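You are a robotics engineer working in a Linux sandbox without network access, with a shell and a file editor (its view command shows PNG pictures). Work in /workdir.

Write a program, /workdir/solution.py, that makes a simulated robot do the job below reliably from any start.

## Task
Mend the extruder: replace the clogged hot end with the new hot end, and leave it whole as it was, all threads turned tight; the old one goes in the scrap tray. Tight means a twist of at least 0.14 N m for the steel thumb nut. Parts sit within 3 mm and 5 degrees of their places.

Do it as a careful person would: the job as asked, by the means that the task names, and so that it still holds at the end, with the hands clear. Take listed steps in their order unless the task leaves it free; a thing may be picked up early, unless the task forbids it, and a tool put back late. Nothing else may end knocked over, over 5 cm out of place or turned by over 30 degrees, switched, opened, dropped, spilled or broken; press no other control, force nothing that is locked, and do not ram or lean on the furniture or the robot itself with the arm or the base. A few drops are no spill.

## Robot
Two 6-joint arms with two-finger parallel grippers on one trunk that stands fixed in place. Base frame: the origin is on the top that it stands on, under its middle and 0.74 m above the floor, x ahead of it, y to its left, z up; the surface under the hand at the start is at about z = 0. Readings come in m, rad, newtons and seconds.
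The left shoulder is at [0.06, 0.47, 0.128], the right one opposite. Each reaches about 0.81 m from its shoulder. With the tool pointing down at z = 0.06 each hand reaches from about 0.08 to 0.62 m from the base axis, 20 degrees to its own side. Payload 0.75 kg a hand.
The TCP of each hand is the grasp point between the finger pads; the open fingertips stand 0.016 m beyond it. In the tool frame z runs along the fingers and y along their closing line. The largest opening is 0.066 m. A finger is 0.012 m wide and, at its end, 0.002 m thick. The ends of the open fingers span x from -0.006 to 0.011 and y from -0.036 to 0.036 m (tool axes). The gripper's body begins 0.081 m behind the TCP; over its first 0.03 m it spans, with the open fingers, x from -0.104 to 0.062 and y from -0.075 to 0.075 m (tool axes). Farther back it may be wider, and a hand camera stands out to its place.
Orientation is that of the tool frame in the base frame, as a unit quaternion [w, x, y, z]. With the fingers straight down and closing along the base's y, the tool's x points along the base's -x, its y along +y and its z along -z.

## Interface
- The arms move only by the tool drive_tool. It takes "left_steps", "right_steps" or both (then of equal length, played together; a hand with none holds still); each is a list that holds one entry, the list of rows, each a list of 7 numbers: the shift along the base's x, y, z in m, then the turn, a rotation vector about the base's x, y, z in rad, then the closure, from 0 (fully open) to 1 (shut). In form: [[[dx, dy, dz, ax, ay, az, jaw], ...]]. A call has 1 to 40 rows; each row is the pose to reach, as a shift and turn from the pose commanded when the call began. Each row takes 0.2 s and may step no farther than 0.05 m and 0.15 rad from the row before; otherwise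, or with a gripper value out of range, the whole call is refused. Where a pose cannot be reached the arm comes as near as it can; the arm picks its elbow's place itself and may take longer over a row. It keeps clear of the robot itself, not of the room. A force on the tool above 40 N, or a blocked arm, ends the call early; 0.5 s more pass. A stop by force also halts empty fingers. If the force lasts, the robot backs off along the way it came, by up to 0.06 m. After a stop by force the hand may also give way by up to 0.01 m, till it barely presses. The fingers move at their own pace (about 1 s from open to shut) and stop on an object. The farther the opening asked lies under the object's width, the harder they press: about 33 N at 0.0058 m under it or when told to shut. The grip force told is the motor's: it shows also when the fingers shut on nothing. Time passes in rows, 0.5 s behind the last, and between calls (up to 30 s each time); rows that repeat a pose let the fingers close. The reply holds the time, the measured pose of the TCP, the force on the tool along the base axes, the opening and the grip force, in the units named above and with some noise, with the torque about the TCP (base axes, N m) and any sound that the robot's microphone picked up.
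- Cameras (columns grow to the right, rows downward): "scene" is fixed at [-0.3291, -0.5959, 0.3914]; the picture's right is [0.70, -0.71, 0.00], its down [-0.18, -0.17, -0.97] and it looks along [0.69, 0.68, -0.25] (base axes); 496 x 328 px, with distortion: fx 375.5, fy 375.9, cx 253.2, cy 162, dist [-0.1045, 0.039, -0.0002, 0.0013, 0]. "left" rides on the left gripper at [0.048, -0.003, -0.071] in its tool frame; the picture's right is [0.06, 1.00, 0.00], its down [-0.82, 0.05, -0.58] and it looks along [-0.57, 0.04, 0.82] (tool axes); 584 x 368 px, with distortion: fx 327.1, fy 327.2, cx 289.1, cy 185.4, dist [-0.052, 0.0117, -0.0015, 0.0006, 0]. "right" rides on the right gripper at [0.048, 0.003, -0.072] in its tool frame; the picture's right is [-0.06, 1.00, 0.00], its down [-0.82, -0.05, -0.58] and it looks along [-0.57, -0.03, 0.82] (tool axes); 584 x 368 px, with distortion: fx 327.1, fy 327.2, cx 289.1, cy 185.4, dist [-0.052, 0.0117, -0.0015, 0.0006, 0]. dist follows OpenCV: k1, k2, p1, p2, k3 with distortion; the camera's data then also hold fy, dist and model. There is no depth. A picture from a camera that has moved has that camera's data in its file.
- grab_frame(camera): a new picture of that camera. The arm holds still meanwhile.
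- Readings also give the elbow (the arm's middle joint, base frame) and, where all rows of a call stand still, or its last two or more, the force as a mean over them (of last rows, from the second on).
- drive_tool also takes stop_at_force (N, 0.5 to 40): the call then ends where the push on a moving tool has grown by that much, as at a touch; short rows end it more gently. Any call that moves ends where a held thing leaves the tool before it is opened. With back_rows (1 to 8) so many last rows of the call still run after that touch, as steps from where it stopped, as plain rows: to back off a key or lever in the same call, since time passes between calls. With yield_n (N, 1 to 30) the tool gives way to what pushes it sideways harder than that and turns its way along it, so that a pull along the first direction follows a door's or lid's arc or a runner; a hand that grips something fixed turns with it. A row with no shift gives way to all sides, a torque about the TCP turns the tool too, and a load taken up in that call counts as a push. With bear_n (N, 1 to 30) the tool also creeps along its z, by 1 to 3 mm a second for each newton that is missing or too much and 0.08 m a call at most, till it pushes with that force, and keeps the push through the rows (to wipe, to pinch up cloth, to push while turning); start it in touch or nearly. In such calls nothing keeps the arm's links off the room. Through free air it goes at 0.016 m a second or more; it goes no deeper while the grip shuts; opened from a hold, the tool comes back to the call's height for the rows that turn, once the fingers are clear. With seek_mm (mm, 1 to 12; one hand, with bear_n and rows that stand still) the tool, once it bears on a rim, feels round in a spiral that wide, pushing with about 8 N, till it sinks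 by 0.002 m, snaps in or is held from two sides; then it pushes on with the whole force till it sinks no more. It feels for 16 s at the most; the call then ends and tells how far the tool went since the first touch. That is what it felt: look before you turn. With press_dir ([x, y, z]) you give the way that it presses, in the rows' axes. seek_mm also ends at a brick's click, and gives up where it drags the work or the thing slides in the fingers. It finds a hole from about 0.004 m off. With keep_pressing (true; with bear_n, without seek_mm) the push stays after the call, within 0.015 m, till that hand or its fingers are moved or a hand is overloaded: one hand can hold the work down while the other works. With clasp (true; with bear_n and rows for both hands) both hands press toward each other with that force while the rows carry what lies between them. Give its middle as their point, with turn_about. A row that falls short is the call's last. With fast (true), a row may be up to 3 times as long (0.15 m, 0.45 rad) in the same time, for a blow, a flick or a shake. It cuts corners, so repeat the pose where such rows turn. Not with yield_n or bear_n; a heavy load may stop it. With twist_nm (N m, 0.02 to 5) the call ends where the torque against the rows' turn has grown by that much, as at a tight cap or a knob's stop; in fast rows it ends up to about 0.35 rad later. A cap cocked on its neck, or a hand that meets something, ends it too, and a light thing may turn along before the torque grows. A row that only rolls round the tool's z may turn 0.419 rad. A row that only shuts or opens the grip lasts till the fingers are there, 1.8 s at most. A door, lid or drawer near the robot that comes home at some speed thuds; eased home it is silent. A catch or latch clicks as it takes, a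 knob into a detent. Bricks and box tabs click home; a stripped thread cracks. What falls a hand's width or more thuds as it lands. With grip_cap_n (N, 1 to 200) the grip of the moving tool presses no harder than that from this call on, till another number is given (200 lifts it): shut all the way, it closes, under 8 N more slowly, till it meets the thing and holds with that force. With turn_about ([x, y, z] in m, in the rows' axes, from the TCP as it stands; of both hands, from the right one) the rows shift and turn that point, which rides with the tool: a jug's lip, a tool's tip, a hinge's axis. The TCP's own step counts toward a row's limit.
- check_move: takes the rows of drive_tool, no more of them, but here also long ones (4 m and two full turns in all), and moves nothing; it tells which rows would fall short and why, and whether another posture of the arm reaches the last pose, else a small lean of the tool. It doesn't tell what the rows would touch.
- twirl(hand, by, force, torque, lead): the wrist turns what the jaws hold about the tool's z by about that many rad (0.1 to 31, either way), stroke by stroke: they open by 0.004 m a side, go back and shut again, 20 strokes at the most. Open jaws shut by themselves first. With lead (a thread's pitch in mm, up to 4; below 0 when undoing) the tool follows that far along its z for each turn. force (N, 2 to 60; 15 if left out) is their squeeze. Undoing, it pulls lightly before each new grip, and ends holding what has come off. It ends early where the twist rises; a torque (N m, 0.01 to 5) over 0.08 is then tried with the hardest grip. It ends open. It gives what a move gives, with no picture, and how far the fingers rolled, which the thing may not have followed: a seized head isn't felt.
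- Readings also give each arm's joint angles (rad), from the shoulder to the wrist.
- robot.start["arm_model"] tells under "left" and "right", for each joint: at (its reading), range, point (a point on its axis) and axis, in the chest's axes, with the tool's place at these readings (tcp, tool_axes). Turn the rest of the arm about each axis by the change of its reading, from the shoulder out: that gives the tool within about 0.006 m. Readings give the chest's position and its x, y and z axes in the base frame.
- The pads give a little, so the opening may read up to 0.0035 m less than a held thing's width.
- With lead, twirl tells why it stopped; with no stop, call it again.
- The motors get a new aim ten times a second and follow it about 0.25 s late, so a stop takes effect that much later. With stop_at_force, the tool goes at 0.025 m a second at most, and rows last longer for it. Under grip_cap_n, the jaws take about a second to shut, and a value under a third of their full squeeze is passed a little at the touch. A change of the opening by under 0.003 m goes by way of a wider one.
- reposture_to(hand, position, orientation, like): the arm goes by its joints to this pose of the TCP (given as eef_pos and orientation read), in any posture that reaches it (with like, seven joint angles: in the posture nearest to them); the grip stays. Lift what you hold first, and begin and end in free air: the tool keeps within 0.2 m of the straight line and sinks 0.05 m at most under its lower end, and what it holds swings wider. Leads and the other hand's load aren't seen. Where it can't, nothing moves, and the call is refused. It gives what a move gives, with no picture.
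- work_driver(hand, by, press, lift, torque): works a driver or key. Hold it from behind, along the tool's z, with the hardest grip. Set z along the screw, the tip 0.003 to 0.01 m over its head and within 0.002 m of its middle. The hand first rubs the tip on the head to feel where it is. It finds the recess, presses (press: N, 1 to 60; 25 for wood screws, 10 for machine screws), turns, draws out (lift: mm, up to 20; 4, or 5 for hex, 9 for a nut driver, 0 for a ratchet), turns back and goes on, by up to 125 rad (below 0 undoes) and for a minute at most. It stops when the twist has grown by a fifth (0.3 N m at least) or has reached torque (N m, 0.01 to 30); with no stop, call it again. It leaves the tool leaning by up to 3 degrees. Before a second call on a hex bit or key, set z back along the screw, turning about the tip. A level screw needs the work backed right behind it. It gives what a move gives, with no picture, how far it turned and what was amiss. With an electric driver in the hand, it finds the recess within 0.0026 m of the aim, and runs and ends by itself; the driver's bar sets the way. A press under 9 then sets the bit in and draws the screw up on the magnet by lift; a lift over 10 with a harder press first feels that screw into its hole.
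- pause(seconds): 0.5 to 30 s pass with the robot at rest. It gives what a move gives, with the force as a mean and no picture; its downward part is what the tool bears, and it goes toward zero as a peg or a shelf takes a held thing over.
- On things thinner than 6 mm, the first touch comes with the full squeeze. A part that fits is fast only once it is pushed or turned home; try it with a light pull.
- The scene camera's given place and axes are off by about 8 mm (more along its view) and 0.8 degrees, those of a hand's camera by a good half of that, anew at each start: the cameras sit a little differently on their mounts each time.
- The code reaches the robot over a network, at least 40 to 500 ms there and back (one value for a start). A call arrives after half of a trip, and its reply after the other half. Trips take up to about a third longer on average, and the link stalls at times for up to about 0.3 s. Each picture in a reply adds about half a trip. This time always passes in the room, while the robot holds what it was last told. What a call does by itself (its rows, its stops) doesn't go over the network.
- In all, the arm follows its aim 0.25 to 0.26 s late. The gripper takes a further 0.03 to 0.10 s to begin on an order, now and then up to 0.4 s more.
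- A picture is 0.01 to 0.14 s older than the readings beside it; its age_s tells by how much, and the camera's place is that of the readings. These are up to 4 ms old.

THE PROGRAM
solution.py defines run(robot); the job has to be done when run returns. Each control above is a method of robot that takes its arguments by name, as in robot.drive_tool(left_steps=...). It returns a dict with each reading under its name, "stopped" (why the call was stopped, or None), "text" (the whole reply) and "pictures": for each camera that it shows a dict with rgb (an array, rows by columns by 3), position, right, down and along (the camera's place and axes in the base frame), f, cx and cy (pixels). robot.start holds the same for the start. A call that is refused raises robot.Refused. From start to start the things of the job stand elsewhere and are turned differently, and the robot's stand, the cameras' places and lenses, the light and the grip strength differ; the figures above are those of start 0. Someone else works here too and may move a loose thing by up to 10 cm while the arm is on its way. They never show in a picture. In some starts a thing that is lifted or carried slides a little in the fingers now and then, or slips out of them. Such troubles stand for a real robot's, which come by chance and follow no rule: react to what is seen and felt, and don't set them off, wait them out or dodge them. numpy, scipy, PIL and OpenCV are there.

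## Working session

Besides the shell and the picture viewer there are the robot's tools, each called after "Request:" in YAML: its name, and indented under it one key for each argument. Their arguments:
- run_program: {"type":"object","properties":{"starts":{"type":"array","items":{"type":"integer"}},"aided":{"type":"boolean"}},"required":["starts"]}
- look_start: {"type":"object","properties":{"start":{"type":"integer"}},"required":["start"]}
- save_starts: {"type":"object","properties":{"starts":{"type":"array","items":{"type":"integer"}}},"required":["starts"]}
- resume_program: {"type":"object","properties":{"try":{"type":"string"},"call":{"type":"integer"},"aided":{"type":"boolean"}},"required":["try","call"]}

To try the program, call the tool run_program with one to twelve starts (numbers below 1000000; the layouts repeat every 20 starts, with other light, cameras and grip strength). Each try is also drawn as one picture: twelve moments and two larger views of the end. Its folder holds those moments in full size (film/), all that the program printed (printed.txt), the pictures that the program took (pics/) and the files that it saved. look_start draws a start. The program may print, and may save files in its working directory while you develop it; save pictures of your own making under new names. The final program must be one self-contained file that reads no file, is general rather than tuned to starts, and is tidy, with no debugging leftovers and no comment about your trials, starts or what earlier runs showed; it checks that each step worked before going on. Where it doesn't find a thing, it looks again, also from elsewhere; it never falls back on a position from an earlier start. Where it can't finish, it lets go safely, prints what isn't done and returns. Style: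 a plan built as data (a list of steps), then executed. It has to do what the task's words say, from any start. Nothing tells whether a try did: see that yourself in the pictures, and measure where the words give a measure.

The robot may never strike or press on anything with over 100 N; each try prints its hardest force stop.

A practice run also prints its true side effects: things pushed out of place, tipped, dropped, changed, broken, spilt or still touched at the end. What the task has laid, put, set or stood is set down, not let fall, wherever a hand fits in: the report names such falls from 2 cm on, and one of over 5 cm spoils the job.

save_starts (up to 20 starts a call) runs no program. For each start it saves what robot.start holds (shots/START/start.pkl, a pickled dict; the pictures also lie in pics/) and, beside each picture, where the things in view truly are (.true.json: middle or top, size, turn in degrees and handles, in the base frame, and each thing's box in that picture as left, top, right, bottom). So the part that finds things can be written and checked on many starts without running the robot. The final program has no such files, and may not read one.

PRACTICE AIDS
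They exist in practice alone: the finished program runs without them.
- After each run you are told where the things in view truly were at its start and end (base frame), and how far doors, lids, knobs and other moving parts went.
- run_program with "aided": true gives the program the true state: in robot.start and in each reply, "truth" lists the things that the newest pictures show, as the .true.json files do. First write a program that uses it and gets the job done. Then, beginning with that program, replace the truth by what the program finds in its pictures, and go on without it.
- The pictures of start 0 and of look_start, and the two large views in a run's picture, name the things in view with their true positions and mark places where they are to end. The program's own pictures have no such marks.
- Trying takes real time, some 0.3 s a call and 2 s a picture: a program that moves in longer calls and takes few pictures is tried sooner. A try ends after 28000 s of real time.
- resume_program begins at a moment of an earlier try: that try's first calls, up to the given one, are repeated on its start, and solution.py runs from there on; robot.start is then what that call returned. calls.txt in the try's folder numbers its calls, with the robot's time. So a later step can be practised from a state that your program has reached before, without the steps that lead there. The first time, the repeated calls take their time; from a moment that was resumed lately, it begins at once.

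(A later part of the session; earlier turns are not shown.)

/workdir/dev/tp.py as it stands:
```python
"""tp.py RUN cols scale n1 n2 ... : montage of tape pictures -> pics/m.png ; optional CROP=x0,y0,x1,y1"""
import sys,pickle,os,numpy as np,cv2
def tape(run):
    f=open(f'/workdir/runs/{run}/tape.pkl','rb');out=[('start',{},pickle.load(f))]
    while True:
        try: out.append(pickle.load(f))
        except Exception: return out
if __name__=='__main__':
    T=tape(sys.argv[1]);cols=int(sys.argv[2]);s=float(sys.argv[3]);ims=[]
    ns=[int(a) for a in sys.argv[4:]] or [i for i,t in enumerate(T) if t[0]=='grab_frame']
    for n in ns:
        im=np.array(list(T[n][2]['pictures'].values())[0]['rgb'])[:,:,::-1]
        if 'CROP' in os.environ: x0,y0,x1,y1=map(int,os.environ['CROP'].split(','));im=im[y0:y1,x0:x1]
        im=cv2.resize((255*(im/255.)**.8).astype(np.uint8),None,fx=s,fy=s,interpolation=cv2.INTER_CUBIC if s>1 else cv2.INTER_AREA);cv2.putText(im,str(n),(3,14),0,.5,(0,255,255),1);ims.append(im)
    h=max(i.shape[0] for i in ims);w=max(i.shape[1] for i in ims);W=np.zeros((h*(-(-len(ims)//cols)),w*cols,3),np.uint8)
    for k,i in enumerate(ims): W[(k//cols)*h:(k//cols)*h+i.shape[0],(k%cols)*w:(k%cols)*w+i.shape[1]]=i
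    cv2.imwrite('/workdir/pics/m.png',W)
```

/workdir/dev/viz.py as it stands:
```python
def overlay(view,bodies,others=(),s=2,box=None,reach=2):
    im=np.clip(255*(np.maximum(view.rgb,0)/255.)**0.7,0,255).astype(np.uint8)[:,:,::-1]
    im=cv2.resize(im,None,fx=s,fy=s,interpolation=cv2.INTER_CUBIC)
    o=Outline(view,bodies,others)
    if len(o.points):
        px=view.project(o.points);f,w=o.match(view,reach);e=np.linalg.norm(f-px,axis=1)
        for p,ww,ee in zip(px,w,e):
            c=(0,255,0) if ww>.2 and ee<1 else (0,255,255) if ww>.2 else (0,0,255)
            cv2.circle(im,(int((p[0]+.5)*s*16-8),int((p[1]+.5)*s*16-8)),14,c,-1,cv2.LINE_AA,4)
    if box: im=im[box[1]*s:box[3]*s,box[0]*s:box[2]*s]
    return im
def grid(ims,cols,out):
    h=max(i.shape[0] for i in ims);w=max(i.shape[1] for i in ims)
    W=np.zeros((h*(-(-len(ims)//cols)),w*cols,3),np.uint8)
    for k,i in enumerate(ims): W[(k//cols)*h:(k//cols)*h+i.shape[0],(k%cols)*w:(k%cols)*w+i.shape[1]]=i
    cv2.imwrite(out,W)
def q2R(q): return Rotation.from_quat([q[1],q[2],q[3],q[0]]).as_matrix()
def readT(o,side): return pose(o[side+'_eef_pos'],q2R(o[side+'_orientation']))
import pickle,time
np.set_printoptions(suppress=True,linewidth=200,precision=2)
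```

```bash
cd /workdir && cat src/g_way.py src/h_looking.py
```

```text
# ---------------------------------------------------------------- finding room for the hands

BACK = pose([0, 0, -45 * MM])                  # from a grip to where the hand looks at the part first
SIGHT = unit([-0.42, 0, 1])                    # a line from the camera, in the tool's axes, that the fingers leave free
WIDE_BERTH = 14 * MM


@lru_cache(None)
def gripper_points(opening_mm):
    """Points on the gripper, in the tool's frame, and how far each has to keep from things."""
    h = opening_mm / 2
    boxes = [((-27, 27), (-76, 76), (-115, -81)), ((-38, 31), (-23, 23), (-160, -92)),
             ((-114, -35), (-23, 23), (-140, -94)), ((25, 64), (-11, 11), (-96, -66)),
             ((-28, 27), (h + 4, h + 30), (-81, -40)), ((-28, 27), (-h - 30, -h - 4), (-81, -40))]
    points = np.vstack([cloud(fingers(opening_mm * MM)[::2], 3 * MM), cloud([board(*box, HIDDEN) for box in boxes], 9 * MM)])
    return points, np.clip(0.11 * (15 * MM - points[:, 2]), 0, 9 * MM) + 1.5 * MM


def clearance(scene, hand, q, opening, but=(), berth=0.0):
    """The room round the arm and its load at these joint angles, as a multiple of what is needed."""
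    tool, (shoulder, elbow, wrist) = hand.tool(q), hand.skeleton(q)
    points, margins = gripper_points(round(opening / MM))
    if hand.load and hand.load not in but:
        load = carry(hand.load.pose, hand.load.points[::3])
        points, margins = np.vstack([points, load]), np.r_[margins, np.full(len(load), 1.5 * MM)]
    points = carry(tool, points)
    upper = elbow - shoulder
    along = np.clip((points - shoulder) @ upper / (upper @ upper), 0, 1)
    gaps = np.minimum(np.linalg.norm(points - shoulder - along[:, None] * upper, axis=1) - 45 * MM, points[:, 2])
    bones = np.vstack([np.linspace(elbow, wrist, 8), np.linspace(wrist, carry(tool, [0, 0, -0.17]), 2)])
    gaps, thickness = np.r_[gaps, bones[:, 2] - 45 * MM], np.r_[np.zeros(len(points)), np.full(len(bones), 45 * MM)]
    points, margins = np.vstack([points, bones]), np.r_[margins, np.full(len(bones), 8 * MM)]
    for thing in scene.things:
        if thing.pose is not None and thing.holder is None and thing not in but:
            gaps = np.minimum(gaps, thing.gap(points, reach=thickness + 35 * MM) - thickness)
    return float((gaps / (margins + berth)).min())


def route(scene, hand, goal):
    """Joint angles that lead up, across and down to the goal, no higher than needed; or None."""
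    def room(q, berth=0.0):
        return clearance(scene, hand, q, hand.opening, berth=berth)

    def leg(q, level, inward):
        T = hand.tool(q)
        rise = max(level - T[2, 3], 0.0)
        towards = unit((hand.skeleton(q)[0] - T[:3, 3]) * [1, 1, 0])
        path = hand.line(shifted(T, rise * (UP + inward * towards)), q, 15 * MM) if rise else []
        least = min(1.0, room(q) - 0.2) if path else None
        return [q] + path if path is not None and all(room(p) >= least for p in path) else None

    lowest = min(hand.tool()[2, 3], hand.tool(goal)[2, 3])
    for inward, berth in ((0, WIDE_BERTH), (0.7, WIDE_BERTH), (0, WIDE_BERTH / 3), (-0.7, WIDE_BERTH / 3)):
        for level in np.arange(lowest, max(lowest, 0.33) + 0.01, 0.025):
            up, down = leg(hand.q, level, inward), leg(goal, level, inward)
            if up and down:
                far = norm(hand.tool(up[-1])[:3, 3] - hand.tool(down[-1])[:3, 3])
                across = np.linspace(up[-1], down[-1], 2 + int(max(far / 0.02, np.abs(down[-1] - up[-1]).max() / 0.12)))
                if all(room(q, berth) >= 1 for q in across):
                    return up[1:] + list(across[1:]) + down[-2::-1]
    return None


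def travel(scene, hand, T):
    """Takes the hand to the pose T, after the other one has made way."""
    for other in scene.hands:
        if other is not hand:
            park(scene, other)
    goal = hand.joints(T)
    path = None if goal is None else route(scene, hand, goal)
    #DEV note('travel', hand.side, show(T)[:3], None if path is None else (len(path), round(max(hand.tool(q)[2, 3] for q in path), 3)))
    if path is None:
        raise Trouble("there is no free way for the " + hand.side + " hand")
    hand.follow(path)


def overhead(scene, hand, x, y, z, yaw=0):
    """A pose with the fingers down, in the base frame and mirrored for the right hand."""
    return scene.calibration.base() @ place_mm(x, hand.outward * y, z, hand.outward * yaw) @ pose(axes=DOWN)


def park(scene, hand):
    if not hand.parked:
        path = route(scene, hand, hand.joints(overhead(scene, hand, 250, 400, 310)))
        if path is None:
            raise Trouble("the " + hand.side + " hand cannot make way")
        hand.follow(path)
        hand.parked = True


def strain(hand, q):
    """How awkward a posture is: far out, close in, or near the wrist's stops."""
    shoulder, _, wrist = hand.skeleton(q)
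    reach = norm(wrist - shoulder)
    return (2 * reach + 25 * max(reach - 0.53, 0) + 15 * max(0.25 - reach, 0) + 0.2 * abs(q[3])
            + 3 * max(0.7 - q[4], q[4] - 2.0, 0) + 2 * max(abs(q[5]) - 2.6, 0))


def stance(scene, hand, part, T, grip, held=None):
    """What it costs to have the part at T in this grip, to come and go; infinite where there is no room."""
    tool = T @ grip.pose if held is None else shifted(T @ inverse(held), 3 * MM * UP)
    q = hand.joints(tool) if tool[2, 2] < -0.3 else None
    if q is None:
        return np.inf
    rise = part.rise + 15 * MM if norm(T[:3, 3] - part.seat[:3, 3]) < 10 * MM else 35 * MM
    rooms = []
    for other, opening in ((tool, grip.opening), (tool @ BACK, FULL_OPENING), (shifted(tool, rise * UP), grip.opening)):
        near = hand.joints(other, q)
        rooms.append(0 if near is None else clearance(scene, hand, near, opening, [part]))
        if rooms[-1] < 1:
            return np.inf
    return grip.cost + strain(hand, q) + 4 * abs(tool[2, 1]) - sum(min(room, 2.5) for room in rooms) / 2


def onward_costs(scene, part, grips, ends):
    """For each hand and grip, the least cost of the poses where the part may go; these may be None for any."""
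    return {(hand, grip): 0.0 if ends is None else min((stance(scene, hand, part, T, grip) for T in ends), default=np.inf)
            for hand in scene.hands for grip in grips}


def best_grip(scene, part, at, onward):
    """The hand, the part's pose and the grip that suit best to take the part from there, or None."""
    choices = [(cost + stance(scene, hand, part, T, grip), hand, T, grip)
               for (hand, grip), cost in onward.items() if cost < np.inf for T in part.turned(at)]
    best = min(choices, key=lambda choice: choice[0], default=(np.inf,))
    #DEV if best[0] < np.inf: note('best grip', part.name, round(best[0], 2), best[1].side, show(best[2] @ best[3].pose), sum(c[0] < np.inf for c in choices))
    return best[1:] if best[0] < np.inf else None


def best_place(scene, part, poses, enough=60):
    """Of the first of these poses that the held part can be brought to, the one that suits best."""
    choices = []
    for T in poses:
        cost = stance(scene, part.holder, part, T, part.grip, part.pose)
        if cost < np.inf:
            turn = np.abs(part.holder.joints(T @ inverse(part.pose)) - part.holder.q)[3:].sum()
            choices.append((cost + 0.1 * turn, T))
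        if len(choices) == enough:
            break
    if not choices:
        raise Trouble("there is no room to put the " + part.name)
    return min(choices, key=lambda choice: choice[0])[1]


def free_spots(scene, part, hand):
    """Poses for the part on the bare table, out of the way of the other work; the handiest come first."""
    half = norm(part.box[1] - part.box[0]) / 2
    cells = CELLS[::4, ::4][scene.room[::4, ::4] > 25 * MM]
    reach = np.linalg.norm((cells - hand.skeleton(hand.q)[0])[:, :2], axis=1)
    cells, reach = cells[(reach > 0.2) & (reach < 0.5)], reach[(reach > 0.2) & (reach < 0.5)]
    costs = np.linalg.norm(cells, axis=1) + 0.8 * np.abs(reach - 0.36)
    others = [thing for thing in scene.things if thing.pose is not None and thing is not part]
    for thing in others:
        wanted = half + (70 if thing is scene.stand or thing.name == "new hot end" else 45) * MM
        costs += 4 * (wanted - thing.gap(cells + 3 * MM * UP, reach=wanted))
    for cell in cells[np.argsort(costs)][:400]:
        for T in (turn @ part.rests[0] for turn in TURNS[::2]):
            T = shifted(T, (cell - carry(T, part.middle)) * [1, 1, 0])
            points = carry(T, part.points[::5])
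            if scene.room_at(points).min() > 15 * MM and min(thing.gap(points).min() for thing in others) > 28 * MM:
                yield T


def places_in_tray(scene, part):
    """Poses for a hot end that lies on the floor of the tray."""
    for x, y in ((0, 0), (22, 0), (-22, 0), (0, 18), (0, -18)):
        for T in (turn @ part.rests[0] for turn in TURNS):
            T = shifted(T, np.array([x, y, 4]) * MM - carry(T, part.middle) * [1, 1, 0])
            if (np.abs(carry(T, part.points)[:, :2]).max(0) < np.array([64, 44]) * MM).all():
                yield scene.tray.pose @ T


def viewpoint(target, yaw, pitch, distance, hand):
    """The tool's pose from which its camera sees the target, in front of the fingertips."""
    axes = place_mm(0, 0, 0, yaw, pitch)[:3, :3] @ DOWN
    return pose(target - axes @ (hand.mount()[:3, 3] + distance * SIGHT), axes)


def viewpoints(scene, points, distance, but=()):
    """The hands and poses from which these points are best seen, the best first."""
    choices = []
    for hand in scene.hands:
        for yaw, pitch in ((yaw, pitch) for yaw in range(0, 360, 45) for pitch in (0, 15, -20)):
            T = viewpoint(points.mean(0), yaw, pitch, distance, hand)
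            q = hand.joints(T)
            if q is not None and clearance(scene, hand, q, FULL_OPENING, berth=WIDE_BERTH) >= 1:
                view = hand.imagine(q)
                shown = view.in_sight(points, scene.bodies(view, but)).mean()
                choices.append((strain(hand, q) - 6 * shown + 0.05 * np.abs(q - hand.q).sum() + 0.4 * hand.parked, hand, T))
    return [choice[1:] for choice in sorted(choices, key=lambda choice: choice[0])]

# ---------------------------------------------------------------- looking around

SWEEP = [(130, 40, 0), (110, 260, 0), (240, 260, 0), (270, 390, -90), (280, 160, -90), (160, 150, -135),
         (220, 270, 180)]                                                     # x, y and yaw of the hand, high up
ROUND_THE_STAND = [(0, 0, 230), (-45, -15, 230), (-90, -20, 230), (-90, 0, 200), (-125, -10, 200), (-60, 0, 190),
                   (-20, -25, 190), (35, 0, 190), (-70, -30, 190), (-10, 0, 165)]    # yaw, pitch and distance


def look_from(scene, hand, T):
    """A view from this pose with the fingers open, or None if the hand can't get there."""
    q = hand.joints(T)
    if q is None or route(scene, hand, q) is None:
        return None
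    travel(scene, hand, T)
    hand.set_opening(FULL_OPENING)
    return hand.look()


def sweep(scene, hand):
    """Views of this hand's side of the table, one after the other."""
    for x, y, yaw in SWEEP:
        view = look_from(scene, hand, overhead(scene, hand, x, y, 285, yaw))
        if view:
            yield view


def circle(scene, hand, farther=0.0):
    """Views of the stand from several sides."""
    for yaw, pitch, distance in ROUND_THE_STAND:
        T = viewpoint(STAND_MIDDLE, hand.outward * yaw, pitch, distance * MM + farther, hand)
        view = look_from(scene, hand, T)
        if view:
            yield view


def find_extruder(scene):
    """Finds the stand, whose frame is the frame of the job from then on."""
    for view in (view for hand in scene.hands for view in sweep(scene, hand)):
        scene.sight_fingers(view)
        T = scene.spot_extruder(view)
        if T is not None:
            scene.take_frame(T)
            scene.sight_stand(view, T)
            return
    raise Trouble("the extruder is not in sight")


def calibrate(scene, side):
    """Learns how this hand truly stands, from its own fingers and from the stand."""
    hand = scene.hands[side == "left"]
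    for view in circle(scene, hand, 50 * MM):
        if scene.sight_fingers(view):
            T = scene.spot_extruder(view)
            if T is not None and scene.sight_stand(view, T):
                break
    else:
        raise Trouble("the " + side + " camera doesn't show the fingers and the extruder")
    if sum(scene.sight_fingers(view) & scene.sight_stand(view) for view in circle(scene, hand)) < 2:
        raise Trouble("the " + side + " hand has too few views of the extruder")
    scene.place_robot()


def survey(scene):
    """Maps the bare table and finds what stands on it."""
    views = [view for hand in scene.hands[::-1] for view in sweep(scene, hand)]
    scene.map_table(views)
    if not any(thing.name == "leaflet" for thing in scene.things):
        scene.spot_leaflet(views)
    for thing in (scene.rack, scene.tray, scene.parts["new hot end"]):
        scene.search(views, thing)
    for thing in (scene.tray, scene.parts["new hot end"]):
        if not thing.found:
            find(scene, thing)


def watch(scene, points, distance, count, but=()):
    """Views of these points from so many sides, one after the other."""
    used = []
    for hand, T in viewpoints(scene, points, distance, but):
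        if len(used) < count and all(T[:3, 0] @ axis < 0.5 for axis in used):
            view = look_from(scene, hand, T)
            if view:
                used.append(T[:3, 0])
                yield view


def spot(scene, view, thing):
    """Finds the thing in this view, near where it was or else anywhere; tells whether it is there."""
    count, T = scene.match(view, thing, thing.pose, spread([4, 4, 2], [2.5, 2.5, 4]))
    if count:
        thing.pose = T
    thing.found = count > 0 or scene.search([view], thing)
    return thing.found


def find(scene, thing):
    """Looks for a thing where it last was, then all over the table, then into the corners."""
    thing.found = False
    if thing.pose is not None:
        points = carry(thing.pose, thing.points[::1 + len(thing.points) // 60])
        for view in watch(scene, points, 0.24, 2, [thing]):
            scene.sight_stand(view)
            if spot(scene, view, thing):
                return
        views = []
        for view in (view for hand in sorted(scene.hands, key=lambda hand: hand.parked) for view in sweep(scene, hand)):
            views.append(view)
            if scene.search([view], thing):
                return
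        scene.map_table(views)
    for patch in scene.blind_spots()[:12]:
        if any(scene.search([view], thing) for view in watch(scene, patch + 10 * MM * UP, 0.24, 2, [thing])):
            return
    raise Trouble("the " + thing.name + " is not in sight")


def look_in_hand(scene, part, view=None):
    """Finds how the part lies in the fingers, where it may have slid or swung; tells whether it was seen."""
    view, best = view or part.holder.look(), (0, None)
    for swings, shift in (((0, -7, 7), 2), ((0, -15, 15, -30, 30), 5)):
        for swing in swings:
            T = view.tool @ nudge(np.array([0, 0, 0, 0, swing * DEG, 0]), PAD) @ part.pose
            count, T = scene.match(view, part, T, spread([shift, 1, shift], [2, 2 * shift, 2]))
            if count > 1.15 * best[0]:
                best = count, T
        if best[0]:
            part.pose = inverse(view.tool) @ best[1]
            #DEV note('in hand', part.name, mmdeg(between(inverse(part.grip.pose), part.pose)))
            return True
    return False
```

```bash
cd /workdir && cat src/i_steps.py
```

```text
# ---------------------------------------------------------------- taking and putting

SHIFTING_GRIPS = [Grip((0, 0, z), width, width + 16, tilt=tilt, roll=roll, pad=DEEP_PAD, cost=cost + abs(tilt - 83) / 40)
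                  for z, width, cost in ((-11, 17, 0), (12, 11, 0.7), (-43, 14.5, 1.0))
                  for tilt in (83, 63, 103) for roll in (0, 180)]
NEARBY = [(0, 0), (0, 0), (1.3, 0), (-1.3, 0), (0, 1.3), (0, -1.3), (1.8, 1.8), (-1.8, -1.8), (1.8, -1.8), (-1.8, 1.8)]


def close_on(hand, part, grip):
    hand.set_opening(0)
    if abs(hand.opening - grip.width) > 3 * MM:
        raise Trouble("the fingers haven't got the " + part.name)


def take_hold(hand, part, grip):
    part.pose, part.holder, part.grip, hand.load = inverse(hand.tool()) @ part.pose, hand, grip, part


def reach_for(scene, part, onward):
    """Brings a hand before the part and looks at it, till it lies still there; gives the hand and the grip."""
    for _ in range(5):
        if not part.found:
            find(scene, part)
        choice = best_grip(scene, part, part.pose, onward)
        if choice is None:
            return None
        hand, part.pose, grip = choice
        before = part.pose @ grip.pose
        travel(scene, hand, before @ BACK)
        hand.set_opening(FULL_OPENING)
        view = hand.look()
        if part.near_seat():
            scene.sight_stand(view)
        if spot(scene, view, part) and norm(between(before, part.pose @ grip.pose) / spread(7, 10)) < 1:
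            return hand, grip
    raise Trouble("the " + part.name + " is not where it was seen")


def pick_up(scene, part, onward):
    """Grips the part and lifts it clear; tells whether there was room for a hand."""
    choice = reach_for(scene, part, onward)
    if choice is None:
        return False
    hand, grip = choice
    T, rise = part.pose @ grip.pose, part.rise + 8 * MM if part.near_seat() else 22 * MM
    hand.set_opening(grip.opening)
    hand.settle(T @ BACK, PAD, 1.5 * MM, 3)
    if hand.creep(T @ pose([0, 0, -4 * MM])) > 5 * MM:
        raise Trouble("the fingers met something beside the " + part.name)
    hand.settle(T, PAD, 0.7 * MM, 5)
    close_on(hand, part, grip)
    take_hold(hand, part, grip)
    above = shifted(hand.tool(), rise * UP)
    if hand.creep(above, 9 * MM) > 9 * MM:
        raise Trouble("the " + part.name + " sticks")
    hand.straight(above)
    look_in_hand(scene, part)
    return True


def back_off(hand, opening):
    hand.set_opening(opening)
    hand.straight(hand.tool() @ BACK)


def release(scene, part):
    """Lets go of the part where it rests, draws back and checks that it is still there."""
    hand = part.holder
    hand.relax()
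    hand.let_go()
    back_off(hand, part.grip.opening)
    hand.set_opening(FULL_OPENING)
    view = hand.look()
    if part.near_seat():
        scene.sight_stand(view)
    if not spot(scene, view, part):
        find(scene, part)


def set_down(scene, part, T):
    """Lowers the held part to the pose T, till it is felt to rest there, and lets go."""
    hand = part.holder
    travel(scene, hand, shifted(T, 18 * MM * UP) @ inverse(part.pose))
    look_in_hand(scene, part)
    hand.settle(shifted(T, 6 * MM * UP) @ inverse(part.pose), PAD, 2 * MM, 2)
    left = hand.creep(shifted(T, -20 * MM * UP) @ inverse(part.pose), 4.5 * MM, 4 * MM)
    #DEV note('set down', part.name, 'height', round(left / MM - 20, 1))
    if not 4 * MM < left < 29 * MM:
        raise Trouble("the " + part.name + " doesn't come to rest where it should")
    release(scene, part)


def set_aside(scene, part):
    set_down(scene, part, best_place(scene, part, free_spots(scene, part, part.holder), 16))


def fetch(scene, part, ends):
    """Ends with the part in a grip that suits one of these poses; if need be, it is first moved to a free spot."""
    for _ in range(4):
        onward = onward_costs(scene, part, part.grips, ends)
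        shifting = onward_costs(scene, part, SHIFTING_GRIPS if part.name.endswith("hot end") else part.grips, None)
        if not (part.holder or pick_up(scene, part, onward) or pick_up(scene, part, shifting)):
            break
        if ends is None or any(stance(scene, part.holder, part, T, part.grip, part.pose) < np.inf for T in ends):
            return
        spots = (T for T in free_spots(scene, part, part.holder) if best_grip(scene, part, T, onward))
        set_down(scene, part, best_place(scene, part, spots, 8))
    raise Trouble("no hand can get at the " + part.name)


def enter(scene, part, seat, depth):
    """Brings the held part over its seat and lets the studs or the hole take it, by up to this depth."""
    hand, entry = part.holder, part.box[0, 2] * UP

    def over(height, shift=(0, 0)):
        return shifted(seat, np.r_[shift, 0] * MM + (part.rise + height) * UP) @ inverse(part.pose)

    def align(height, shift, within):
        view = hand.look()
        scene.sight_stand(view)
        seen = look_in_hand(scene, part, view)
        hand.settle(over(height, shift), carry(part.pose, entry), within)
        return seen

    travel(scene, hand, over(18 * MM))
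    if not align(8 * MM, (0, 0), 1.5 * MM):
        set_aside(scene, part)
        raise Trouble("the " + part.name + " doesn't lie right in the fingers")
    for shift in NEARBY:
        align(3 * MM, shift, 0.4 * MM)
        hand.lean(seat[2, 3] + part.rise - depth - part.where()[2, 3])
        #DEV note('enter', part.name, shift, mmdeg(part.off_seat()))
        if part.off_seat()[2] < part.rise - 3 * MM:
            return
        hand.lean(depth)
        hand.straight(over(7 * MM))
    raise Trouble("the " + part.name + " doesn't find its seat")


def press_home(part, seat):
    """Lowers the held part along the studs or into the hole, and eases it sideways wherever it sticks."""
    hand = part.holder
    for shift in NEARBY[1:] * 2:
        T = shifted(seat, np.r_[1.5 * np.array(shift), -9] * MM) @ inverse(part.pose)
        if shift != (0, 0):
            hand.straight(pose([T[0, 3], T[1, 3], hand.tool()[2, 3] + MM], T[:3, :3]), free=False)
        hand.creep(T, 9 * MM, 5 * MM)
        #DEV note('lowered', shift, mmdeg(part.off_seat()))
        if part.off_seat()[2] < 3.5 * MM:
            return
    raise Trouble("the " + part.name + " sticks above its seat")


def seated(part):
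    off = part.off_seat()
    #DEV note('off seat', part.name, mmdeg(off))
    return part.found and not part.holder and norm(off[:3]) < 2.2 * MM and norm(off[3:]) < 3.5 * DEG


# ---------------------------------------------------------------- the nuts

STROKE = 5.4                   # rad; nearly all that the wrist can roll
PITCH = 0.7 * MM
BESIDE_MOTOR = 25.5 * MM       # the opening at which the fingers pass between a nut and the motor
WRIST_STIFFNESS = 5.0          # N m for each rad that the wrist's roll trails its command
TIGHT, FIRM = 0.14, 0.24       # N m: what the job asks for, and what is aimed at


def round_nut(hand, part, height, roll):
    """The tool's pose with the pads round a nut at this height over its seat, and the wrist rolled so far."""
    T = shifted(part.seat, height * UP) @ part.grips[0].pose
    q = hand.joints(T) if hand.joints(T) is not None else hand.joints(T @ place_mm(0, 0, 0, 90))
    if q is None:
        return None
    yaw = heading(hand.tool(q)[:3, 0]) - heading(T[:3, 0]) + q[5] - roll
    return shifted(part.seat, height * UP) @ pose(axes=rot(yaw * UP)) @ part.grips[0].pose


def nut_hand(scene, part):
    """The hand that reaches this nut's stud with the least strain."""
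    def cost(hand):
        T = round_nut(hand, part, 30 * MM, 0.0)
        q = None if T is None else hand.joints(T)
        return np.inf if q is None else strain(hand, q)
    return min(scene.hands, key=cost)


def come_to_nut(scene, part, roll):
    """Puts the open fingers round a nut that is on its stud; gives the hand and the nut's height."""
    hand = nut_hand(scene, part)
    travel(scene, hand, round_nut(hand, part, 38 * MM, roll))
    hand.set_opening(FULL_OPENING)
    view = hand.look()
    if not (scene.sight_stand(view) and spot(scene, view, part) and part.near_seat()):
        raise Trouble("the " + part.name + " is not seen on its stud")
    height = max(part.off_seat()[2], 0.0) if part.off_seat()[2] > 1.2 * MM else 0.0
    hand.set_opening(BESIDE_MOTOR)
    hand.settle(round_nut(hand, part, height + 13 * MM, roll), PAD, 0.8 * MM, 6)
    if hand.creep(round_nut(hand, part, height + 2 * MM, roll)) > 5 * MM:
        raise Trouble("the fingers met something beside the " + part.name)
    hand.settle(round_nut(hand, part, height, roll), PAD, 0.7 * MM, 4)
    return hand, height


def grip_again(hand, part, height, roll):
    """Opens the fingers a little, rolls the wrist back and grips the nut anew."""
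    hand.set_opening(BESIDE_MOTOR)
    hand.spin(hand.aim[5] - roll, PAD)
    hand.settle(round_nut(hand, part, height, roll), PAD, 1.3 * MM, 4)
    close_on(hand, part, part.grips[0])


def comes_off(hand):
    """Whether the nut in the fingers follows a light pull; if not, the pull is taken back."""
    aim = hand.aim
    behind = hand.lean(8 * MM)
    #DEV note('pull', round(behind / MM, 1))
    if behind > 5 * MM:
        hand.send([aim])
    return behind <= 5 * MM


def unscrew(scene, part):
    """Turns the nut off its stud, and ends holding it."""
    hand, height = come_to_nut(scene, part, STROKE / 2)
    close_on(hand, part, part.grips[0])
    scene.untouched = False
    for _ in range(16):
        rise = PITCH * STROKE / (2 * np.pi) * (height < 4.2 * MM)
        hand.spin(STROKE, PAD, rise)
        height += rise
        part.pose = shifted(part.seat, height * UP)
        if height > 3.8 * MM and comes_off(hand):
            grip = part.grips[0]
            part.pose = hand.tool() @ inverse(grip.pose)
            take_hold(hand, part, grip)
            hand.straight(shifted(hand.tool(), 16 * MM * UP))
            if not look_in_hand(scene, part):
                raise Trouble("the " + part.name + " doesn't lie right in the fingers")
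            return
        grip_again(hand, part, height, STROKE / 2)
    raise Trouble("the " + part.name + " doesn't come off")


def start_thread(scene, part):
    """Sets the held nut on its stud and turns it till the thread has taken it; gives the hand."""
    hand = part.holder
    wanted = round_nut(hand, part, 20 * MM, -STROKE / 2) @ part.pose
    enter(scene, part, part.seat @ pose(axes=rot(heading(wanted[:3, 0]) * UP)), 9 * MM)
    middle, height = part.pose[:3, 3], part.off_seat()[2]
    hand.let_go()
    for _ in range(4):
        hand.spin(-STROKE, middle, -PITCH)
        if not comes_off(hand):
            hand.relax()
            return hand
        hand.lean(-9 * MM)
        hand.relax()
        grip_again(hand, part, height, -STROKE / 2)
        middle = PAD
    raise Trouble("the thread doesn't take the " + part.name)


def twist_home(hand):
    """Turns the gripped nut on in short steps till the twist is firm or grows no more; gives the most that was felt."""
    slack, twists = hand.aim[5] - hand.q[5], []
    for _ in range(22):
        hand.spin(-0.12, PAD)
        twists.append(WRIST_STIFFNESS * (hand.aim[5] - hand.q[5] - slack))
        #DEV note('  twist', round(hand.q[5], 3), round(twists[-1], 3))
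        if twists[-1] >= FIRM or len(twists) - np.argmax(twists) > 5:
            break
    hand.relax()
    return max(twists)


def screw_down(hand, part, height):
    """Runs the nut down its thread and makes it tight."""
    tries, best = 0, 0.0
    for _ in range(20):
        grip_again(hand, part, height, -STROKE / 2)
        if best < 0.1 and hand.spin(-STROKE, PAD, -PITCH * (height > 0), twist_nm=0.11):
            height = max(height - PITCH * STROKE / (2 * np.pi), 0.0)
            continue
        if best < 0.1:
            grip_again(hand, part, height, -STROKE / 2)
        best = max(best, twist_home(hand))
        if best >= 0.1:
            height, tries = 0.0, tries + 1
        if best >= FIRM - 0.03 or tries == 3:
            break
    part.pose, part.twist = part.seat, best
    #DEV note('tightened', part.name, round(best, 3), tries)


# ---------------------------------------------------------------- the steps of the job

def off_the_extruder(part):
    return part.found and not part.holder and part.centre()[2] < 45 * MM and norm(part.centre()[:2]) > 50 * MM


def take_off_nut(scene, name):
    part = scene.parts[name]
    if not part.found:
        find(scene, part)
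    if not part.holder and part.near_seat():
        unscrew(scene, part)
    take_off(scene, name)


def take_off(scene, name):
    part = scene.parts[name]
    if not part.found:
        find(scene, part)
    if not off_the_extruder(part):
        fetch(scene, part, None)
        set_aside(scene, part)
    if not off_the_extruder(part):
        raise Trouble("the " + name + " is not on the table")


def in_tray(scene, part):
    local = carry(inverse(scene.tray.pose) @ part.where(), part.points)
    return part.found and not part.holder and (np.abs(local).max(0) < np.array([78, 58, 45]) * MM).all()


def scrap(scene, name):
    part = scene.parts[name]
    if not part.found:
        find(scene, part)
    if not part.holder:
        find(scene, scene.tray)
    if not in_tray(scene, part):
        fetch(scene, part, list(places_in_tray(scene, part)))
        for _ in range(3):
            T, before = best_place(scene, part, places_in_tray(scene, part)), scene.tray.pose
            travel(scene, part.holder, shifted(T, 50 * MM * UP) @ inverse(part.pose))
            if not spot(scene, part.holder.look(), scene.tray):
                raise Trouble("the tray is not where it was")
            if norm(between(before, scene.tray.pose) / spread(8, 8)) < 1:
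                break
        set_down(scene, part, best_place(scene, part, places_in_tray(scene, part)))
    if not in_tray(scene, part):
        raise Trouble("the " + name + " is not in the tray")


def put_on(scene, name):
    part = scene.parts[name]
    if not part.found:
        find(scene, part)
    if not seated(part):
        fetch(scene, part, part.turned(part.seat))
        seat = best_place(scene, part, part.turned(part.seat))
        enter(scene, part, seat, 8 * MM)
        press_home(part, seat)
        release(scene, part)
    if not seated(part):
        raise Trouble("the " + name + " doesn't sit right")
    part.pose = part.seat


def put_on_nut(scene, name):
    part = scene.parts[name]
    if not part.found:
        find(scene, part)
    if not part.holder and part.near_seat():
        hand, height = come_to_nut(scene, part, -STROKE / 2)
    else:
        fetch(scene, part, part.turned(part.seat)[::6])
        hand, height = start_thread(scene, part), 3.5 * MM
    screw_down(hand, part, height)
    back_off(hand, BESIDE_MOTOR)
    hand.set_opening(FULL_OPENING)
    view = hand.look()
    if not (scene.sight_stand(view) and spot(scene, view, part) and seated(part)):
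        raise Trouble("the " + name + " is not down on the motor unit")
    if part.twist < TIGHT + 0.02:
        raise Trouble("the " + name + " is not tight")
    part.pose = part.seat


def clear_hands(scene):
    for hand in scene.hands:
        park(scene, hand)


PLAN = [("find the extruder", find_extruder),
        ("calibrate the right hand", calibrate, "right"),
        ("calibrate the left hand", calibrate, "left"),
        ("find the tray and the new hot end", survey),
        ("take off the right nut", take_off_nut, "right nut"),
        ("take off the left nut", take_off_nut, "left nut"),
        ("take off the motor unit", take_off, "motor unit"),
        ("take off the clamp plate", take_off, "clamp plate"),
        ("lay the clogged hot end in the scrap tray", scrap, "clogged hot end"),
        ("put in the new hot end", put_on, "new hot end"),
        ("put on the clamp plate", put_on, "clamp plate"),
        ("put on the motor unit", put_on, "motor unit"),
        ("screw on the right nut", put_on_nut, "right nut"),
        ("screw on the left nut", put_on_nut, "left nut"),
        ("take the hands away", clear_hands)]
ATTEMPTS = 4


def get_clear(scene):
    """After trouble, lifts a held part off whatever it touches, and draws empty fingers back."""
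    for hand in scene.hands:
        if hand.parked:
            continue
        hand.relax()
        part = hand.load
        if part:
            rise = part.rise + 10 * MM - part.off_seat()[2] if part.near_seat() else 15 * MM
            if hand.creep(shifted(hand.tool(), rise * UP), 9 * MM) < 9 * MM:
                continue
            hand.relax()
            hand.let_go().found = False
        if clearance(scene, hand, hand.q, hand.opening, berth=WIDE_BERTH) < 1 or hand.closure == 1:
            back_off(hand, min(max(hand.opening + 7 * MM * (hand.closure == 1), BESIDE_MOTOR), FULL_OPENING))


def safely(action, *arguments):
    """Runs the action; gives what went wrong, or None."""
    try:
        action(*arguments)
    except (Trouble, arguments[0].robot.Refused) as trouble:
        #DEV note('TROUBLE', action.__name__, trouble); print('trouble', arguments[0].robot.n, action.__name__, str(trouble)[:100])
        return str(trouble)
    return None


def give_up(scene):
    for hand in scene.hands:
        if hand.load:
            safely(set_aside, scene, hand.load)
        safely(park, scene, hand)


def run(robot):
    #DEV robot = Tape(robot)
    scene = Scene(robot)
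    for number, (title, action, *arguments) in enumerate(PLAN):
        #DEV note('=====', title, robot.n); keep(scene, number)
        for _ in range(ATTEMPTS):
            trouble = safely(action, scene, *arguments)
            if trouble is None:
                break
            safely(get_clear, scene)
        else:
            give_up(scene)
            print("Stopped, because " + trouble + ". Not done: " + "; ".join(step[0] for step in PLAN[number:]) + ".")
            return
    print("The extruder is mended.")
```

```bash
cd /workdir && cat dev/hook.py dev/env.py build.py dev/ed.py; ls dev
```

```text
# ---- dev only
import pickle as _pk, time as _time, os as _os
np.set_printoptions(suppress=True,linewidth=220,precision=2)
def note(*a): print(*a,file=open('log.txt','a'))
def mmdeg(t): return (np.r_[np.array(t[:3])/MM,np.array(t[3:])/DEG]).round(2)
def show(T): return mmdeg(np.r_[T[:3,3],rotvec(T[:3,:3])])
class Tape:
    def __init__(s,r):
        s.r=r;s.start=r.start;s.Refused=r.Refused;s.n=0;s.t=r.start['time'];s.f=open('tape.pkl','wb');_pk.dump(r.start,s.f)
    def __getattr__(s,k):
        def call(**kw):
            s.n+=1
            try: o=getattr(s.r,k)(**kw)
            except s.r.Refused as e:
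                note('REFUSED',k,e);raise
            s.t=o.get('time',s.t)
            _pk.dump((k,kw,o),s.f);s.f.flush()
            if k!='grab_frame':
                side=kw.get('hand') or ('left' if 'left_steps' in kw else 'right')
                extra=[l for l in o['text'].split('\n') if not l.startswith(('left_','right_','chest','time','left joints allow','right joints allow'))]
                note(' #%d %.0fs'%(s.n,s.t),k[:5],side[0],len(kw[side+'_steps'][0]) if k=='drive_tool' else '',{a:b for a,b in kw.items() if not a.endswith('steps') and a!='hand'} or '','F',o.get(side+'_force'),'Tz',o.get(side+'_ft_torque',[0]*3)[2],'w',o.get(side+'_gripper_width'),o.get(side+'_gripper_force'),o['stopped'] or '',extra or '')
            else: note(' #%d pic'%s.n,kw['camera'])
            return o
        return call

_place=Hand.place
def _rec(self,view):
    _place(self,view)
    if isinstance(self.robot,Tape) and view.rgb is not self.blank.rgb:
        if not hasattr(view,'n'): view.n=self.robot.n
        with open('views.pkl','ab') as f: _pk.dump((view.n,self.side,view.pose,view.tool,view.opening),f)
    return view
Hand.place=_rec

def keep(sc,number):
    """pickles what is known before each step (for offline work)"""
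    _pk.dump(dict(n=sc.robot.n,state=sc.calibration.state,cov=sc.calibration.covariance,room=sc.room,untouched=sc.untouched,
        things=[(t.name,t.pose,t.found,t.box) for t in sc.things],hands=[(h.q,h.aim,h.sag,h.closure,h.parked,h.opening) for h in sc.hands]),open('known%02d.pkl'%number,'wb'))
import sys;sys.path.insert(0,'/workdir');sys.path.insert(0,'/workdir/dev')
from build import build
exec(compile(build('dev'),'sol','exec'))
from tp import tape
exec(open('/workdir/dev/viz.py').read())
def note(*a): print(*a)
class Fake:
    class Refused(Exception): pass
    def __init__(s,start): s.start=start

def views(run):
    T=tape(run);f=open(f'/workdir/runs/{run}/views.pkl','rb');D={}
    while True:
        try: n,side,P,tool,op=pickle.load(f)
        except Exception: break
        D[n]=(side,P,tool,op)
    def get(n):
        side,P,tool,op=D[n];v=View(T[n][2]['pictures'][side]);v.pose=P;v.tool=tool;v.opening=op;v.n=n;return v
    return get,sorted(D)
def scene_of(run):
    T=tape(run);sc=Scene(Fake(T[0][2]));sc.calibration.state=pickle.load(open(f'/workdir/runs/{run}/state.pkl','rb'));get,ns=views(run);V=[]
    for n in ns:
        v=get(n);v.hand=sc.hands[list(T[n][2]['pictures'])[0]=='left'];V.append(v)
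    return sc,V

def known(run,k):
    """the scene as it was known before plan step k"""
    T=tape(run);K=pickle.load(open(f'/workdir/runs/{run}/known{k:02d}.pkl','rb'));sc=Scene(Fake(T[0][2]))
    sc.calibration.state,sc.calibration.covariance,sc.room,sc.untouched=K['state'],K['cov'],K['room'],K['untouched']
    for i,(name,P,found,box) in enumerate(K['things']):
        if i>=len(sc.things):
            sc.things.append(Thing(name,{'trunk':TRUNK,'foot of an arm':ARM_FOOT}.get(name) or leaflet(box[:,1]/MM),P))
        sc.things[i].pose,sc.things[i].found=P,found
    for h,(q,aim,sag,cl,pk,op) in zip(sc.hands,K['hands']): h.q,h.aim,h.sag,h.closure,h.parked,h.opening=q,aim,sag,cl,pk,op
    sc.tape=T
    return sc
def plan_view(sc,extra=(),out='/workdir/pics/m.png',s=3):
    im=np.zeros((241,241,3),np.uint8);im[sc.room>0]=(70,110,70);im=cv2.resize(im[::-1,::-1],None,fx=s,fy=s,interpolation=cv2.INTER_NEAREST)
    def dots(P,c):
        for p in P: cv2.circle(im,(int((120.5-p[1]/CELL)*s),int((120.5-p[0]/CELL)*s)),0,c,-1)
    for t in sc.things:
        if t.pose is not None: dots(carry(t.where(),t.points[::1+len(t.points)//3000]),(255,255,255) if t.name not in sc.parts else (0,200,255))
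    for P,c in extra: dots(P,c)
    if out: cv2.imwrite(out,im)
    return im
"""build.py [experiment.py] -> solution.py (dev build);  build.py final -> tidy build"""
import sys,glob,re
def source(files): return '\n'.join(open(f).read().rstrip('\n')+'\n' for f in files)
def build(arg):
    src=source(sorted(glob.glob('/workdir/src/*.py')))
    if arg=='final':
        src=''.join(l for l in src.splitlines(True) if not l.lstrip().startswith('#DEV'))
        return re.sub(r'\n{4,}','\n\n\n',src)
    src=re.sub(r'#DEV ','',src)+open('/workdir/dev/hook.py').read()
    if arg and arg!='dev': src+='\n'+open(arg).read()
    return src
if __name__=='__main__':
    s=build(sys.argv[1] if len(sys.argv)>1 else None);compile(s,'solution.py','exec');open('/workdir/solution.py','w').write(s);print(len(s.splitlines()),'lines')
def sub(f,a,b,n=1):
    p='/workdir/src/'+f+'.py';s=open(p).read()
    assert s.count(a)>=1,('missing',f,a[:60])
    assert n==0 or s.count(a)==n,('count',s.count(a),f,a[:60])
    open(p,'w').write(s.replace(a,b))
def between(f,a,b,new):
    """replaces from the start of a up to the start of b"""
    p='/workdir/src/'+f+'.py';s=open(p).read()
    assert s.count(a)==1,('count',s.count(a),f,a[:60])
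    i=s.index(a);j=s.index(b,i+len(a)) if b else len(s)
    open(p,'w').write(s[:i]+new+s[j:])
P2.pkl
P3.pkl
a1.py
a2.py
a3.py
a4.py
a5.py
a6.py
a7.py
a8.py
b1.py
ba.py
ba1.pkl
base.py
body.py
cam.py
ed.py
env.py
env0.py
feas.py
hook.py
inhand.py
kin.py
model.py
mont.py
plot.py
replay.py
seq.py
shapes_param.py
sol_018.py
t1.py
t2.py
t3.py
t4.py
t5.py
tp.py
viz.py
x.py
x1.py
x2.py
x3.py
x4.py
x_body.py
x_common.py
```

```bash
cd /workdir && cat dev/model.py dev/seq.py dev/tp.py dev/viz.py; ls runs/018_start12 runs/018_start12/* | head -60; grep -n "=====\|TROUBLE\|best grip\|in hand" runs/018_start12/log.txt | cut -c1-170
```

```text
exec(open('/workdir/dev/env.py').read())
from scipy.optimize import least_squares
def torques(ch,q,load=0.):
    T,P,A=ch.forward(q);ms=[(1,0.8,P[1]+.85*(P[2]-P[1])),(2,0.8,P[2]+.35*(P[4]-P[2])),(3,.32,P[2]+.84*(P[4]-P[2])),(4,.41,carry(T,[0,0,-.153])),(5,.7,carry(T,[-.012,0,-.09])),(5,load,T[:3,3])]
    t=np.zeros(6)
    for j in range(6):
        for k,m,c in ms:
            if k>=j: t[j]+=A[j]@np.cross(c-P[j],[0,0,-9.81*m])
    return t
MASS={'motor unit':.25,'clamp plate':.08}
GROUPS=dict(off=(6,3*DEG),mount=(6,spread(4.5,.45)),base=(3,np.array([.05,.05,.1])),tilt=(3,np.array([.003,.02,.02])),grav=(6,.03),lash=(6,.01),glash=(6,.01),gain=(6,.02),geo=(6,.003),sin=(12,.02),fing=(6,spread(3,1)))
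def data(run,side):
    T=tape(run);sc=Scene(Fake(T[0][2]));h=sc.hands[side=='left'];D=[d for d in pickle.load(open(f'/workdir/runs/{run}/sights.pkl','rb')) if d['side']==side]
    dirs={};last=h.chain.start.copy();s=np.zeros(6)
    for n,t in enumerate(T):
        if side+'_joint angles' in t[2]:
            q=np.array(t[2][side+'_joint angles'])[JOINTS]*h.chain.signs;d=q-last;s=np.clip(s+d/0.01,-1,1);last=q
        dirs[n]=s.copy()
    for d in D: d['tau']=torques(h.chain,d['q'],MASS.get(d['load'],0));d['dir']=dirs[d['n']];d['L']=np.linalg.inv(np.linalg.cholesky(d['cov']+np.diag((spread(.15,.08) if d['kind']=='sight_stand' else spread(.3,.2))**2)))
    return h,D
def solve(h,D,groups,verbose=False):
    sd=np.hstack([np.broadcast_to(GROUPS[g][1],GROUPS[g][0]) for g in groups]);cut=np.cumsum([GROUPS[g][0] for g in groups])[:-1];b0=D[-1]['state'][24:];pts=h.chain.points.copy()
    def raw(x):
        p={g:np.zeros(GROUPS[g][0]) for g in GROUPS};p.update(zip(groups,np.split(x*sd,cut)));out=[]
        mount=moved(h.given_mount,p['mount']);b=b0+p['base'];B=pose([b[0],b[1],p['tilt'][0]],rot([0,0,b[2]])@rot([*p['tilt'][1:],0]))
        h.chain.points=pts.copy();h.chain.points[2]+=p['geo'][:3];h.chain.points[4]+=p['geo'][3:]
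        for d in D:
            if d['kind']=='sight_stand':
                q=d['q']+p['off']+p['grav']*d['tau']+p['lash']*d['dir']+p['glash']*np.tanh(d['tau']/.05)+p['gain']*(d['q']-h.chain.start)+p['sin'][:6]*np.sin(d['q'])+p['sin'][6:]*np.cos(d['q'])
                M=d['eye']@inverse(B@h.chain.forward(q)[0]@mount)
            else: M=d['eye']@inverse(mount)@nudge(p['fing'],np.zeros(3))@inverse(d['tool'])
            out.append(np.r_[carry(M,d['centre'])-d['centre'],rotvec(M[:3,:3])]-d['twist'])
        h.chain.points=pts
        return out
    r=least_squares(lambda x:np.r_[np.hstack([d['L']@e for d,e in zip(D,raw(x))]),x],np.zeros(len(sd)),loss='soft_l1',f_scale=2)
    E=raw(r.x);chi=np.array([np.sum((d['L']@e)**2) for d,e in zip(D,E)]);st=np.array([d['kind']=='sight_stand' for d in D]);good=st&np.array([d['count']>180 for d in D])
    print('+'.join(groups[3:]).ljust(22),'n',st.sum(),'chi2 mean %.1f med %.1f'%(chi[st].mean(),np.median(chi[st])),'rms',mmdeg(np.sqrt((np.array(E)[good]**2).mean(0))))
    if verbose:
        for g,v in zip(groups,np.split(r.x*sd,cut)): print('    ',g,(v/DEG if g not in('mount','base','tilt','geo','fing') else mmdeg(v) if len(v)==6 and g!='geo' else v*1000))
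    return E,chi
if __name__=='__main__':
    for run,side in [a.split(':') for a in sys.argv[1:]]:
        h,D=data(run,side);print(run,side)
        solve(h,D,['off','mount','base']);solve(h,D,['off','mount','base','fing'],True)
exec(open('/workdir/dev/env.py').read())
for run in sys.argv[1:]:
    T=tape(run);sc=Scene(Fake(T[0][2]));D=pickle.load(open(f'/workdir/runs/{run}/sights.pkl','rb'));C=sc.calibration
    C.state[24:]=[d for d in D if d['kind']=='sight_stand'][0]['state'][24:];t=time.time()
    for d in D:
        h=sc.hands[d['side']=='left'];fit=Fit(d['twist'],d['centre'],d['cov']);shown=inverse(fit.motion)@d['eye'];st=d['kind']=='sight_stand'
        cam=partial(h.camera_on_arm,d['q']) if st else partial(h.camera_on_tool,d['tool'])
        M=cam(d['centre'])[0]@inverse(shown)
        if st and d['n']>60 and d['count']>90 and np.sqrt(np.diag(d['cov'])[:3]).max()<.0008: print(d['n'],d['side'][0],'was',mmdeg(d['twist'])[:3],'now',mmdeg(np.r_[carry(M,d['centre'])-d['centre'],rotvec(M[:3,:3])]),'doubt',mmdeg(C.doubt(cam,d['centre']))[:3])
        C.learn(cam,shown,fit,spread(.15,.08) if st else spread(.3,.2))
    print(run,time.time()-t,C.state[24:],(C.state[:6]/DEG),C.state[12:18]/DEG)
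"""tp.py RUN cols scale n1 n2 ... : montage of tape pictures -> pics/m.png ; optional CROP=x0,y0,x1,y1"""
import sys,pickle,os,numpy as np,cv2
def tape(run):
    f=open(f'/workdir/runs/{run}/tape.pkl','rb');out=[('start',{},pickle.load(f))]
    while True:
        try: out.append(pickle.load(f))
        except Exception: return out
if __name__=='__main__':
    T=tape(sys.argv[1]);cols=int(sys.argv[2]);s=float(sys.argv[3]);ims=[]
    ns=[int(a) for a in sys.argv[4:]] or [i for i,t in enumerate(T) if t[0]=='grab_frame']
    for n in ns:
        im=np.array(list(T[n][2]['pictures'].values())[0]['rgb'])[:,:,::-1]
        if 'CROP' in os.environ: x0,y0,x1,y1=map(int,os.environ['CROP'].split(','));im=im[y0:y1,x0:x1]
        im=cv2.resize((255*(im/255.)**.8).astype(np.uint8),None,fx=s,fy=s,interpolation=cv2.INTER_CUBIC if s>1 else cv2.INTER_AREA);cv2.putText(im,str(n),(3,14),0,.5,(0,255,255),1);ims.append(im)
    h=max(i.shape[0] for i in ims);w=max(i.shape[1] for i in ims);W=np.zeros((h*(-(-len(ims)//cols)),w*cols,3),np.uint8)
    for k,i in enumerate(ims): W[(k//cols)*h:(k//cols)*h+i.shape[0],(k%cols)*w:(k%cols)*w+i.shape[1]]=i
    cv2.imwrite('/workdir/pics/m.png',W)
def overlay(view,bodies,others=(),s=2,box=None,reach=2):
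    im=np.clip(255*(np.maximum(view.rgb,0)/255.)**0.7,0,255).astype(np.uint8)[:,:,::-1]
    im=cv2.resize(im,None,fx=s,fy=s,interpolation=cv2.INTER_CUBIC)
    o=Outline(view,bodies,others)
    if len(o.points):
        px=view.project(o.points);f,w=o.match(view,reach);e=np.linalg.norm(f-px,axis=1)
        for p,ww,ee in zip(px,w,e):
            c=(0,255,0) if ww>.2 and ee<1 else (0,255,255) if ww>.2 else (0,0,255)
            cv2.circle(im,(int((p[0]+.5)*s*16-8),int((p[1]+.5)*s*16-8)),14,c,-1,cv2.LINE_AA,4)
    if box: im=im[box[1]*s:box[3]*s,box[0]*s:box[2]*s]
    return im
def grid(ims,cols,out):
    h=max(i.shape[0] for i in ims);w=max(i.shape[1] for i in ims)
    W=np.zeros((h*(-(-len(ims)//cols)),w*cols,3),np.uint8)
    for k,i in enumerate(ims): W[(k//cols)*h:(k//cols)*h+i.shape[0],(k%cols)*w:(k%cols)*w+i.shape[1]]=i
    cv2.imwrite(out,W)
def q2R(q): return Rotation.from_quat([q[1],q[2],q[3],q[0]]).as_matrix()
def readT(o,side): return pose(o[side+'_eef_pos'],q2R(o[side+'_orientation']))
import pickle,time
np.set_printoptions(suppress=True,linewidth=200,precision=2)
runs/018_start12/calls.txt
runs/018_start12/film.png
runs/018_start12/known00.pkl
runs/018_start12/known01.pkl
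runs/018_start12/known02.pkl
runs/018_start12/known03.pkl
runs/018_start12/known04.pkl
runs/018_start12/known05.pkl
runs/018_start12/known06.pkl
runs/018_start12/known07.pkl
runs/018_start12/known08.pkl
runs/018_start12/known09.pkl
runs/018_start12/log.txt
runs/018_start12/printed.txt
runs/018_start12/sights.pkl
runs/018_start12/solution.py
runs/018_start12/tape.pkl
runs/018_start12/views.pkl

runs/018_start12:
calls.txt
film
film.png
known00.pkl
known01.pkl
known02.pkl
known03.pkl
known04.pkl
known05.pkl
known06.pkl
known07.pkl
known08.pkl
known09.pkl
log.txt
pics
printed.txt
sights.pkl
solution.py
tape.pkl
views.pkl

runs/018_start12/film:
00_0s.png
01_29s.png
02_76s.png
03_112s.png
04_142s.png
05_206s.png
06_289s.png
07_366s.png
08_455s.png
09_573s.png
10_816s.png
11_916s.png

runs/018_start12/pics:
000_left.json
000_left.png
000_right.json
000_right.png
1:===== find the extruder 0
9:===== calibrate the right hand 3
51:===== calibrate the left hand 19
109:===== find the tray and the new hot end 42
161:===== take off the right nut 72
244:in hand right nut [-1.99 -0.2  -1.38  0.19  0.28  0.05]
251:in hand right nut [-1.99 -0.25 -1.05  0.17  1.17  0.07]
268:===== take off the left nut 136
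363:in hand left nut [-2.13 -0.22 -1.38  0.08  0.71  0.14]
370:in hand left nut [-2.13 -0.22 -1.23 -0.02  1.33  0.14]
387:===== take off the motor unit 207
388:best grip motor unit -2.73 left [  7.5    0.72 133.   180.    -0.     0.  ] 2
434:in hand motor unit [-1.33  0.17 -0.43 -0.58 -2.02  0.8 ]
441:in hand motor unit [-1.33 -0.02 -0.63 -0.71 -2.28  0.63]
460:===== take off the clamp plate 241
461:best grip clamp plate -2.66 left [ -2.72  -2.5   99.   127.28 127.28   0.  ] 3
512:in hand clamp plate [ 1.71 -0.19 -0.26 -0.34  0.04 -0.21]
519:in hand clamp plate [ 1.89 -0.28 -0.48  0.18  0.03 -0.04]
535:===== lay the clogged hot end in the scrap tray 275
550:best grip clogged hot end -4.85 left [-20.51   3.56  97.14 150.9  -19.87  81.93] 18
585:TROUBLE scrap the fingers haven't got the clogged hot end
604:best grip clogged hot end -4.85 left [-19.41   3.03  96.34 152.53 -20.33  79.58] 20
710:===== put in the new hot end 350
712:best grip new hot end -2.85 left [-106.63  -26.57   26.82  132.92   85.87   -8.02] 2
719:best grip new hot end -2.6 left [-103.08  -26.46   26.86  132.72   85.2    -9.27] 3
807:TROUBLE put_on the new hot end doesn't lie right in the fingers
810:best grip new hot end -4.86 left [106.64  98.45  27.43 102.99 120.01 -24.54] 12
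837:TROUBLE put_on the fingers haven't got the new hot end
842:best grip new hot end -4.87 left [106.99  99.4   27.55 103.17 120.01 -24.45] 12
874:TROUBLE put_on the fingers haven't got the new hot end
879:best grip new hot end -4.87 left [106.84  99.25  26.98 103.64 119.56 -24.63] 12
909:TROUBLE put_on the fingers haven't got the new hot end
```

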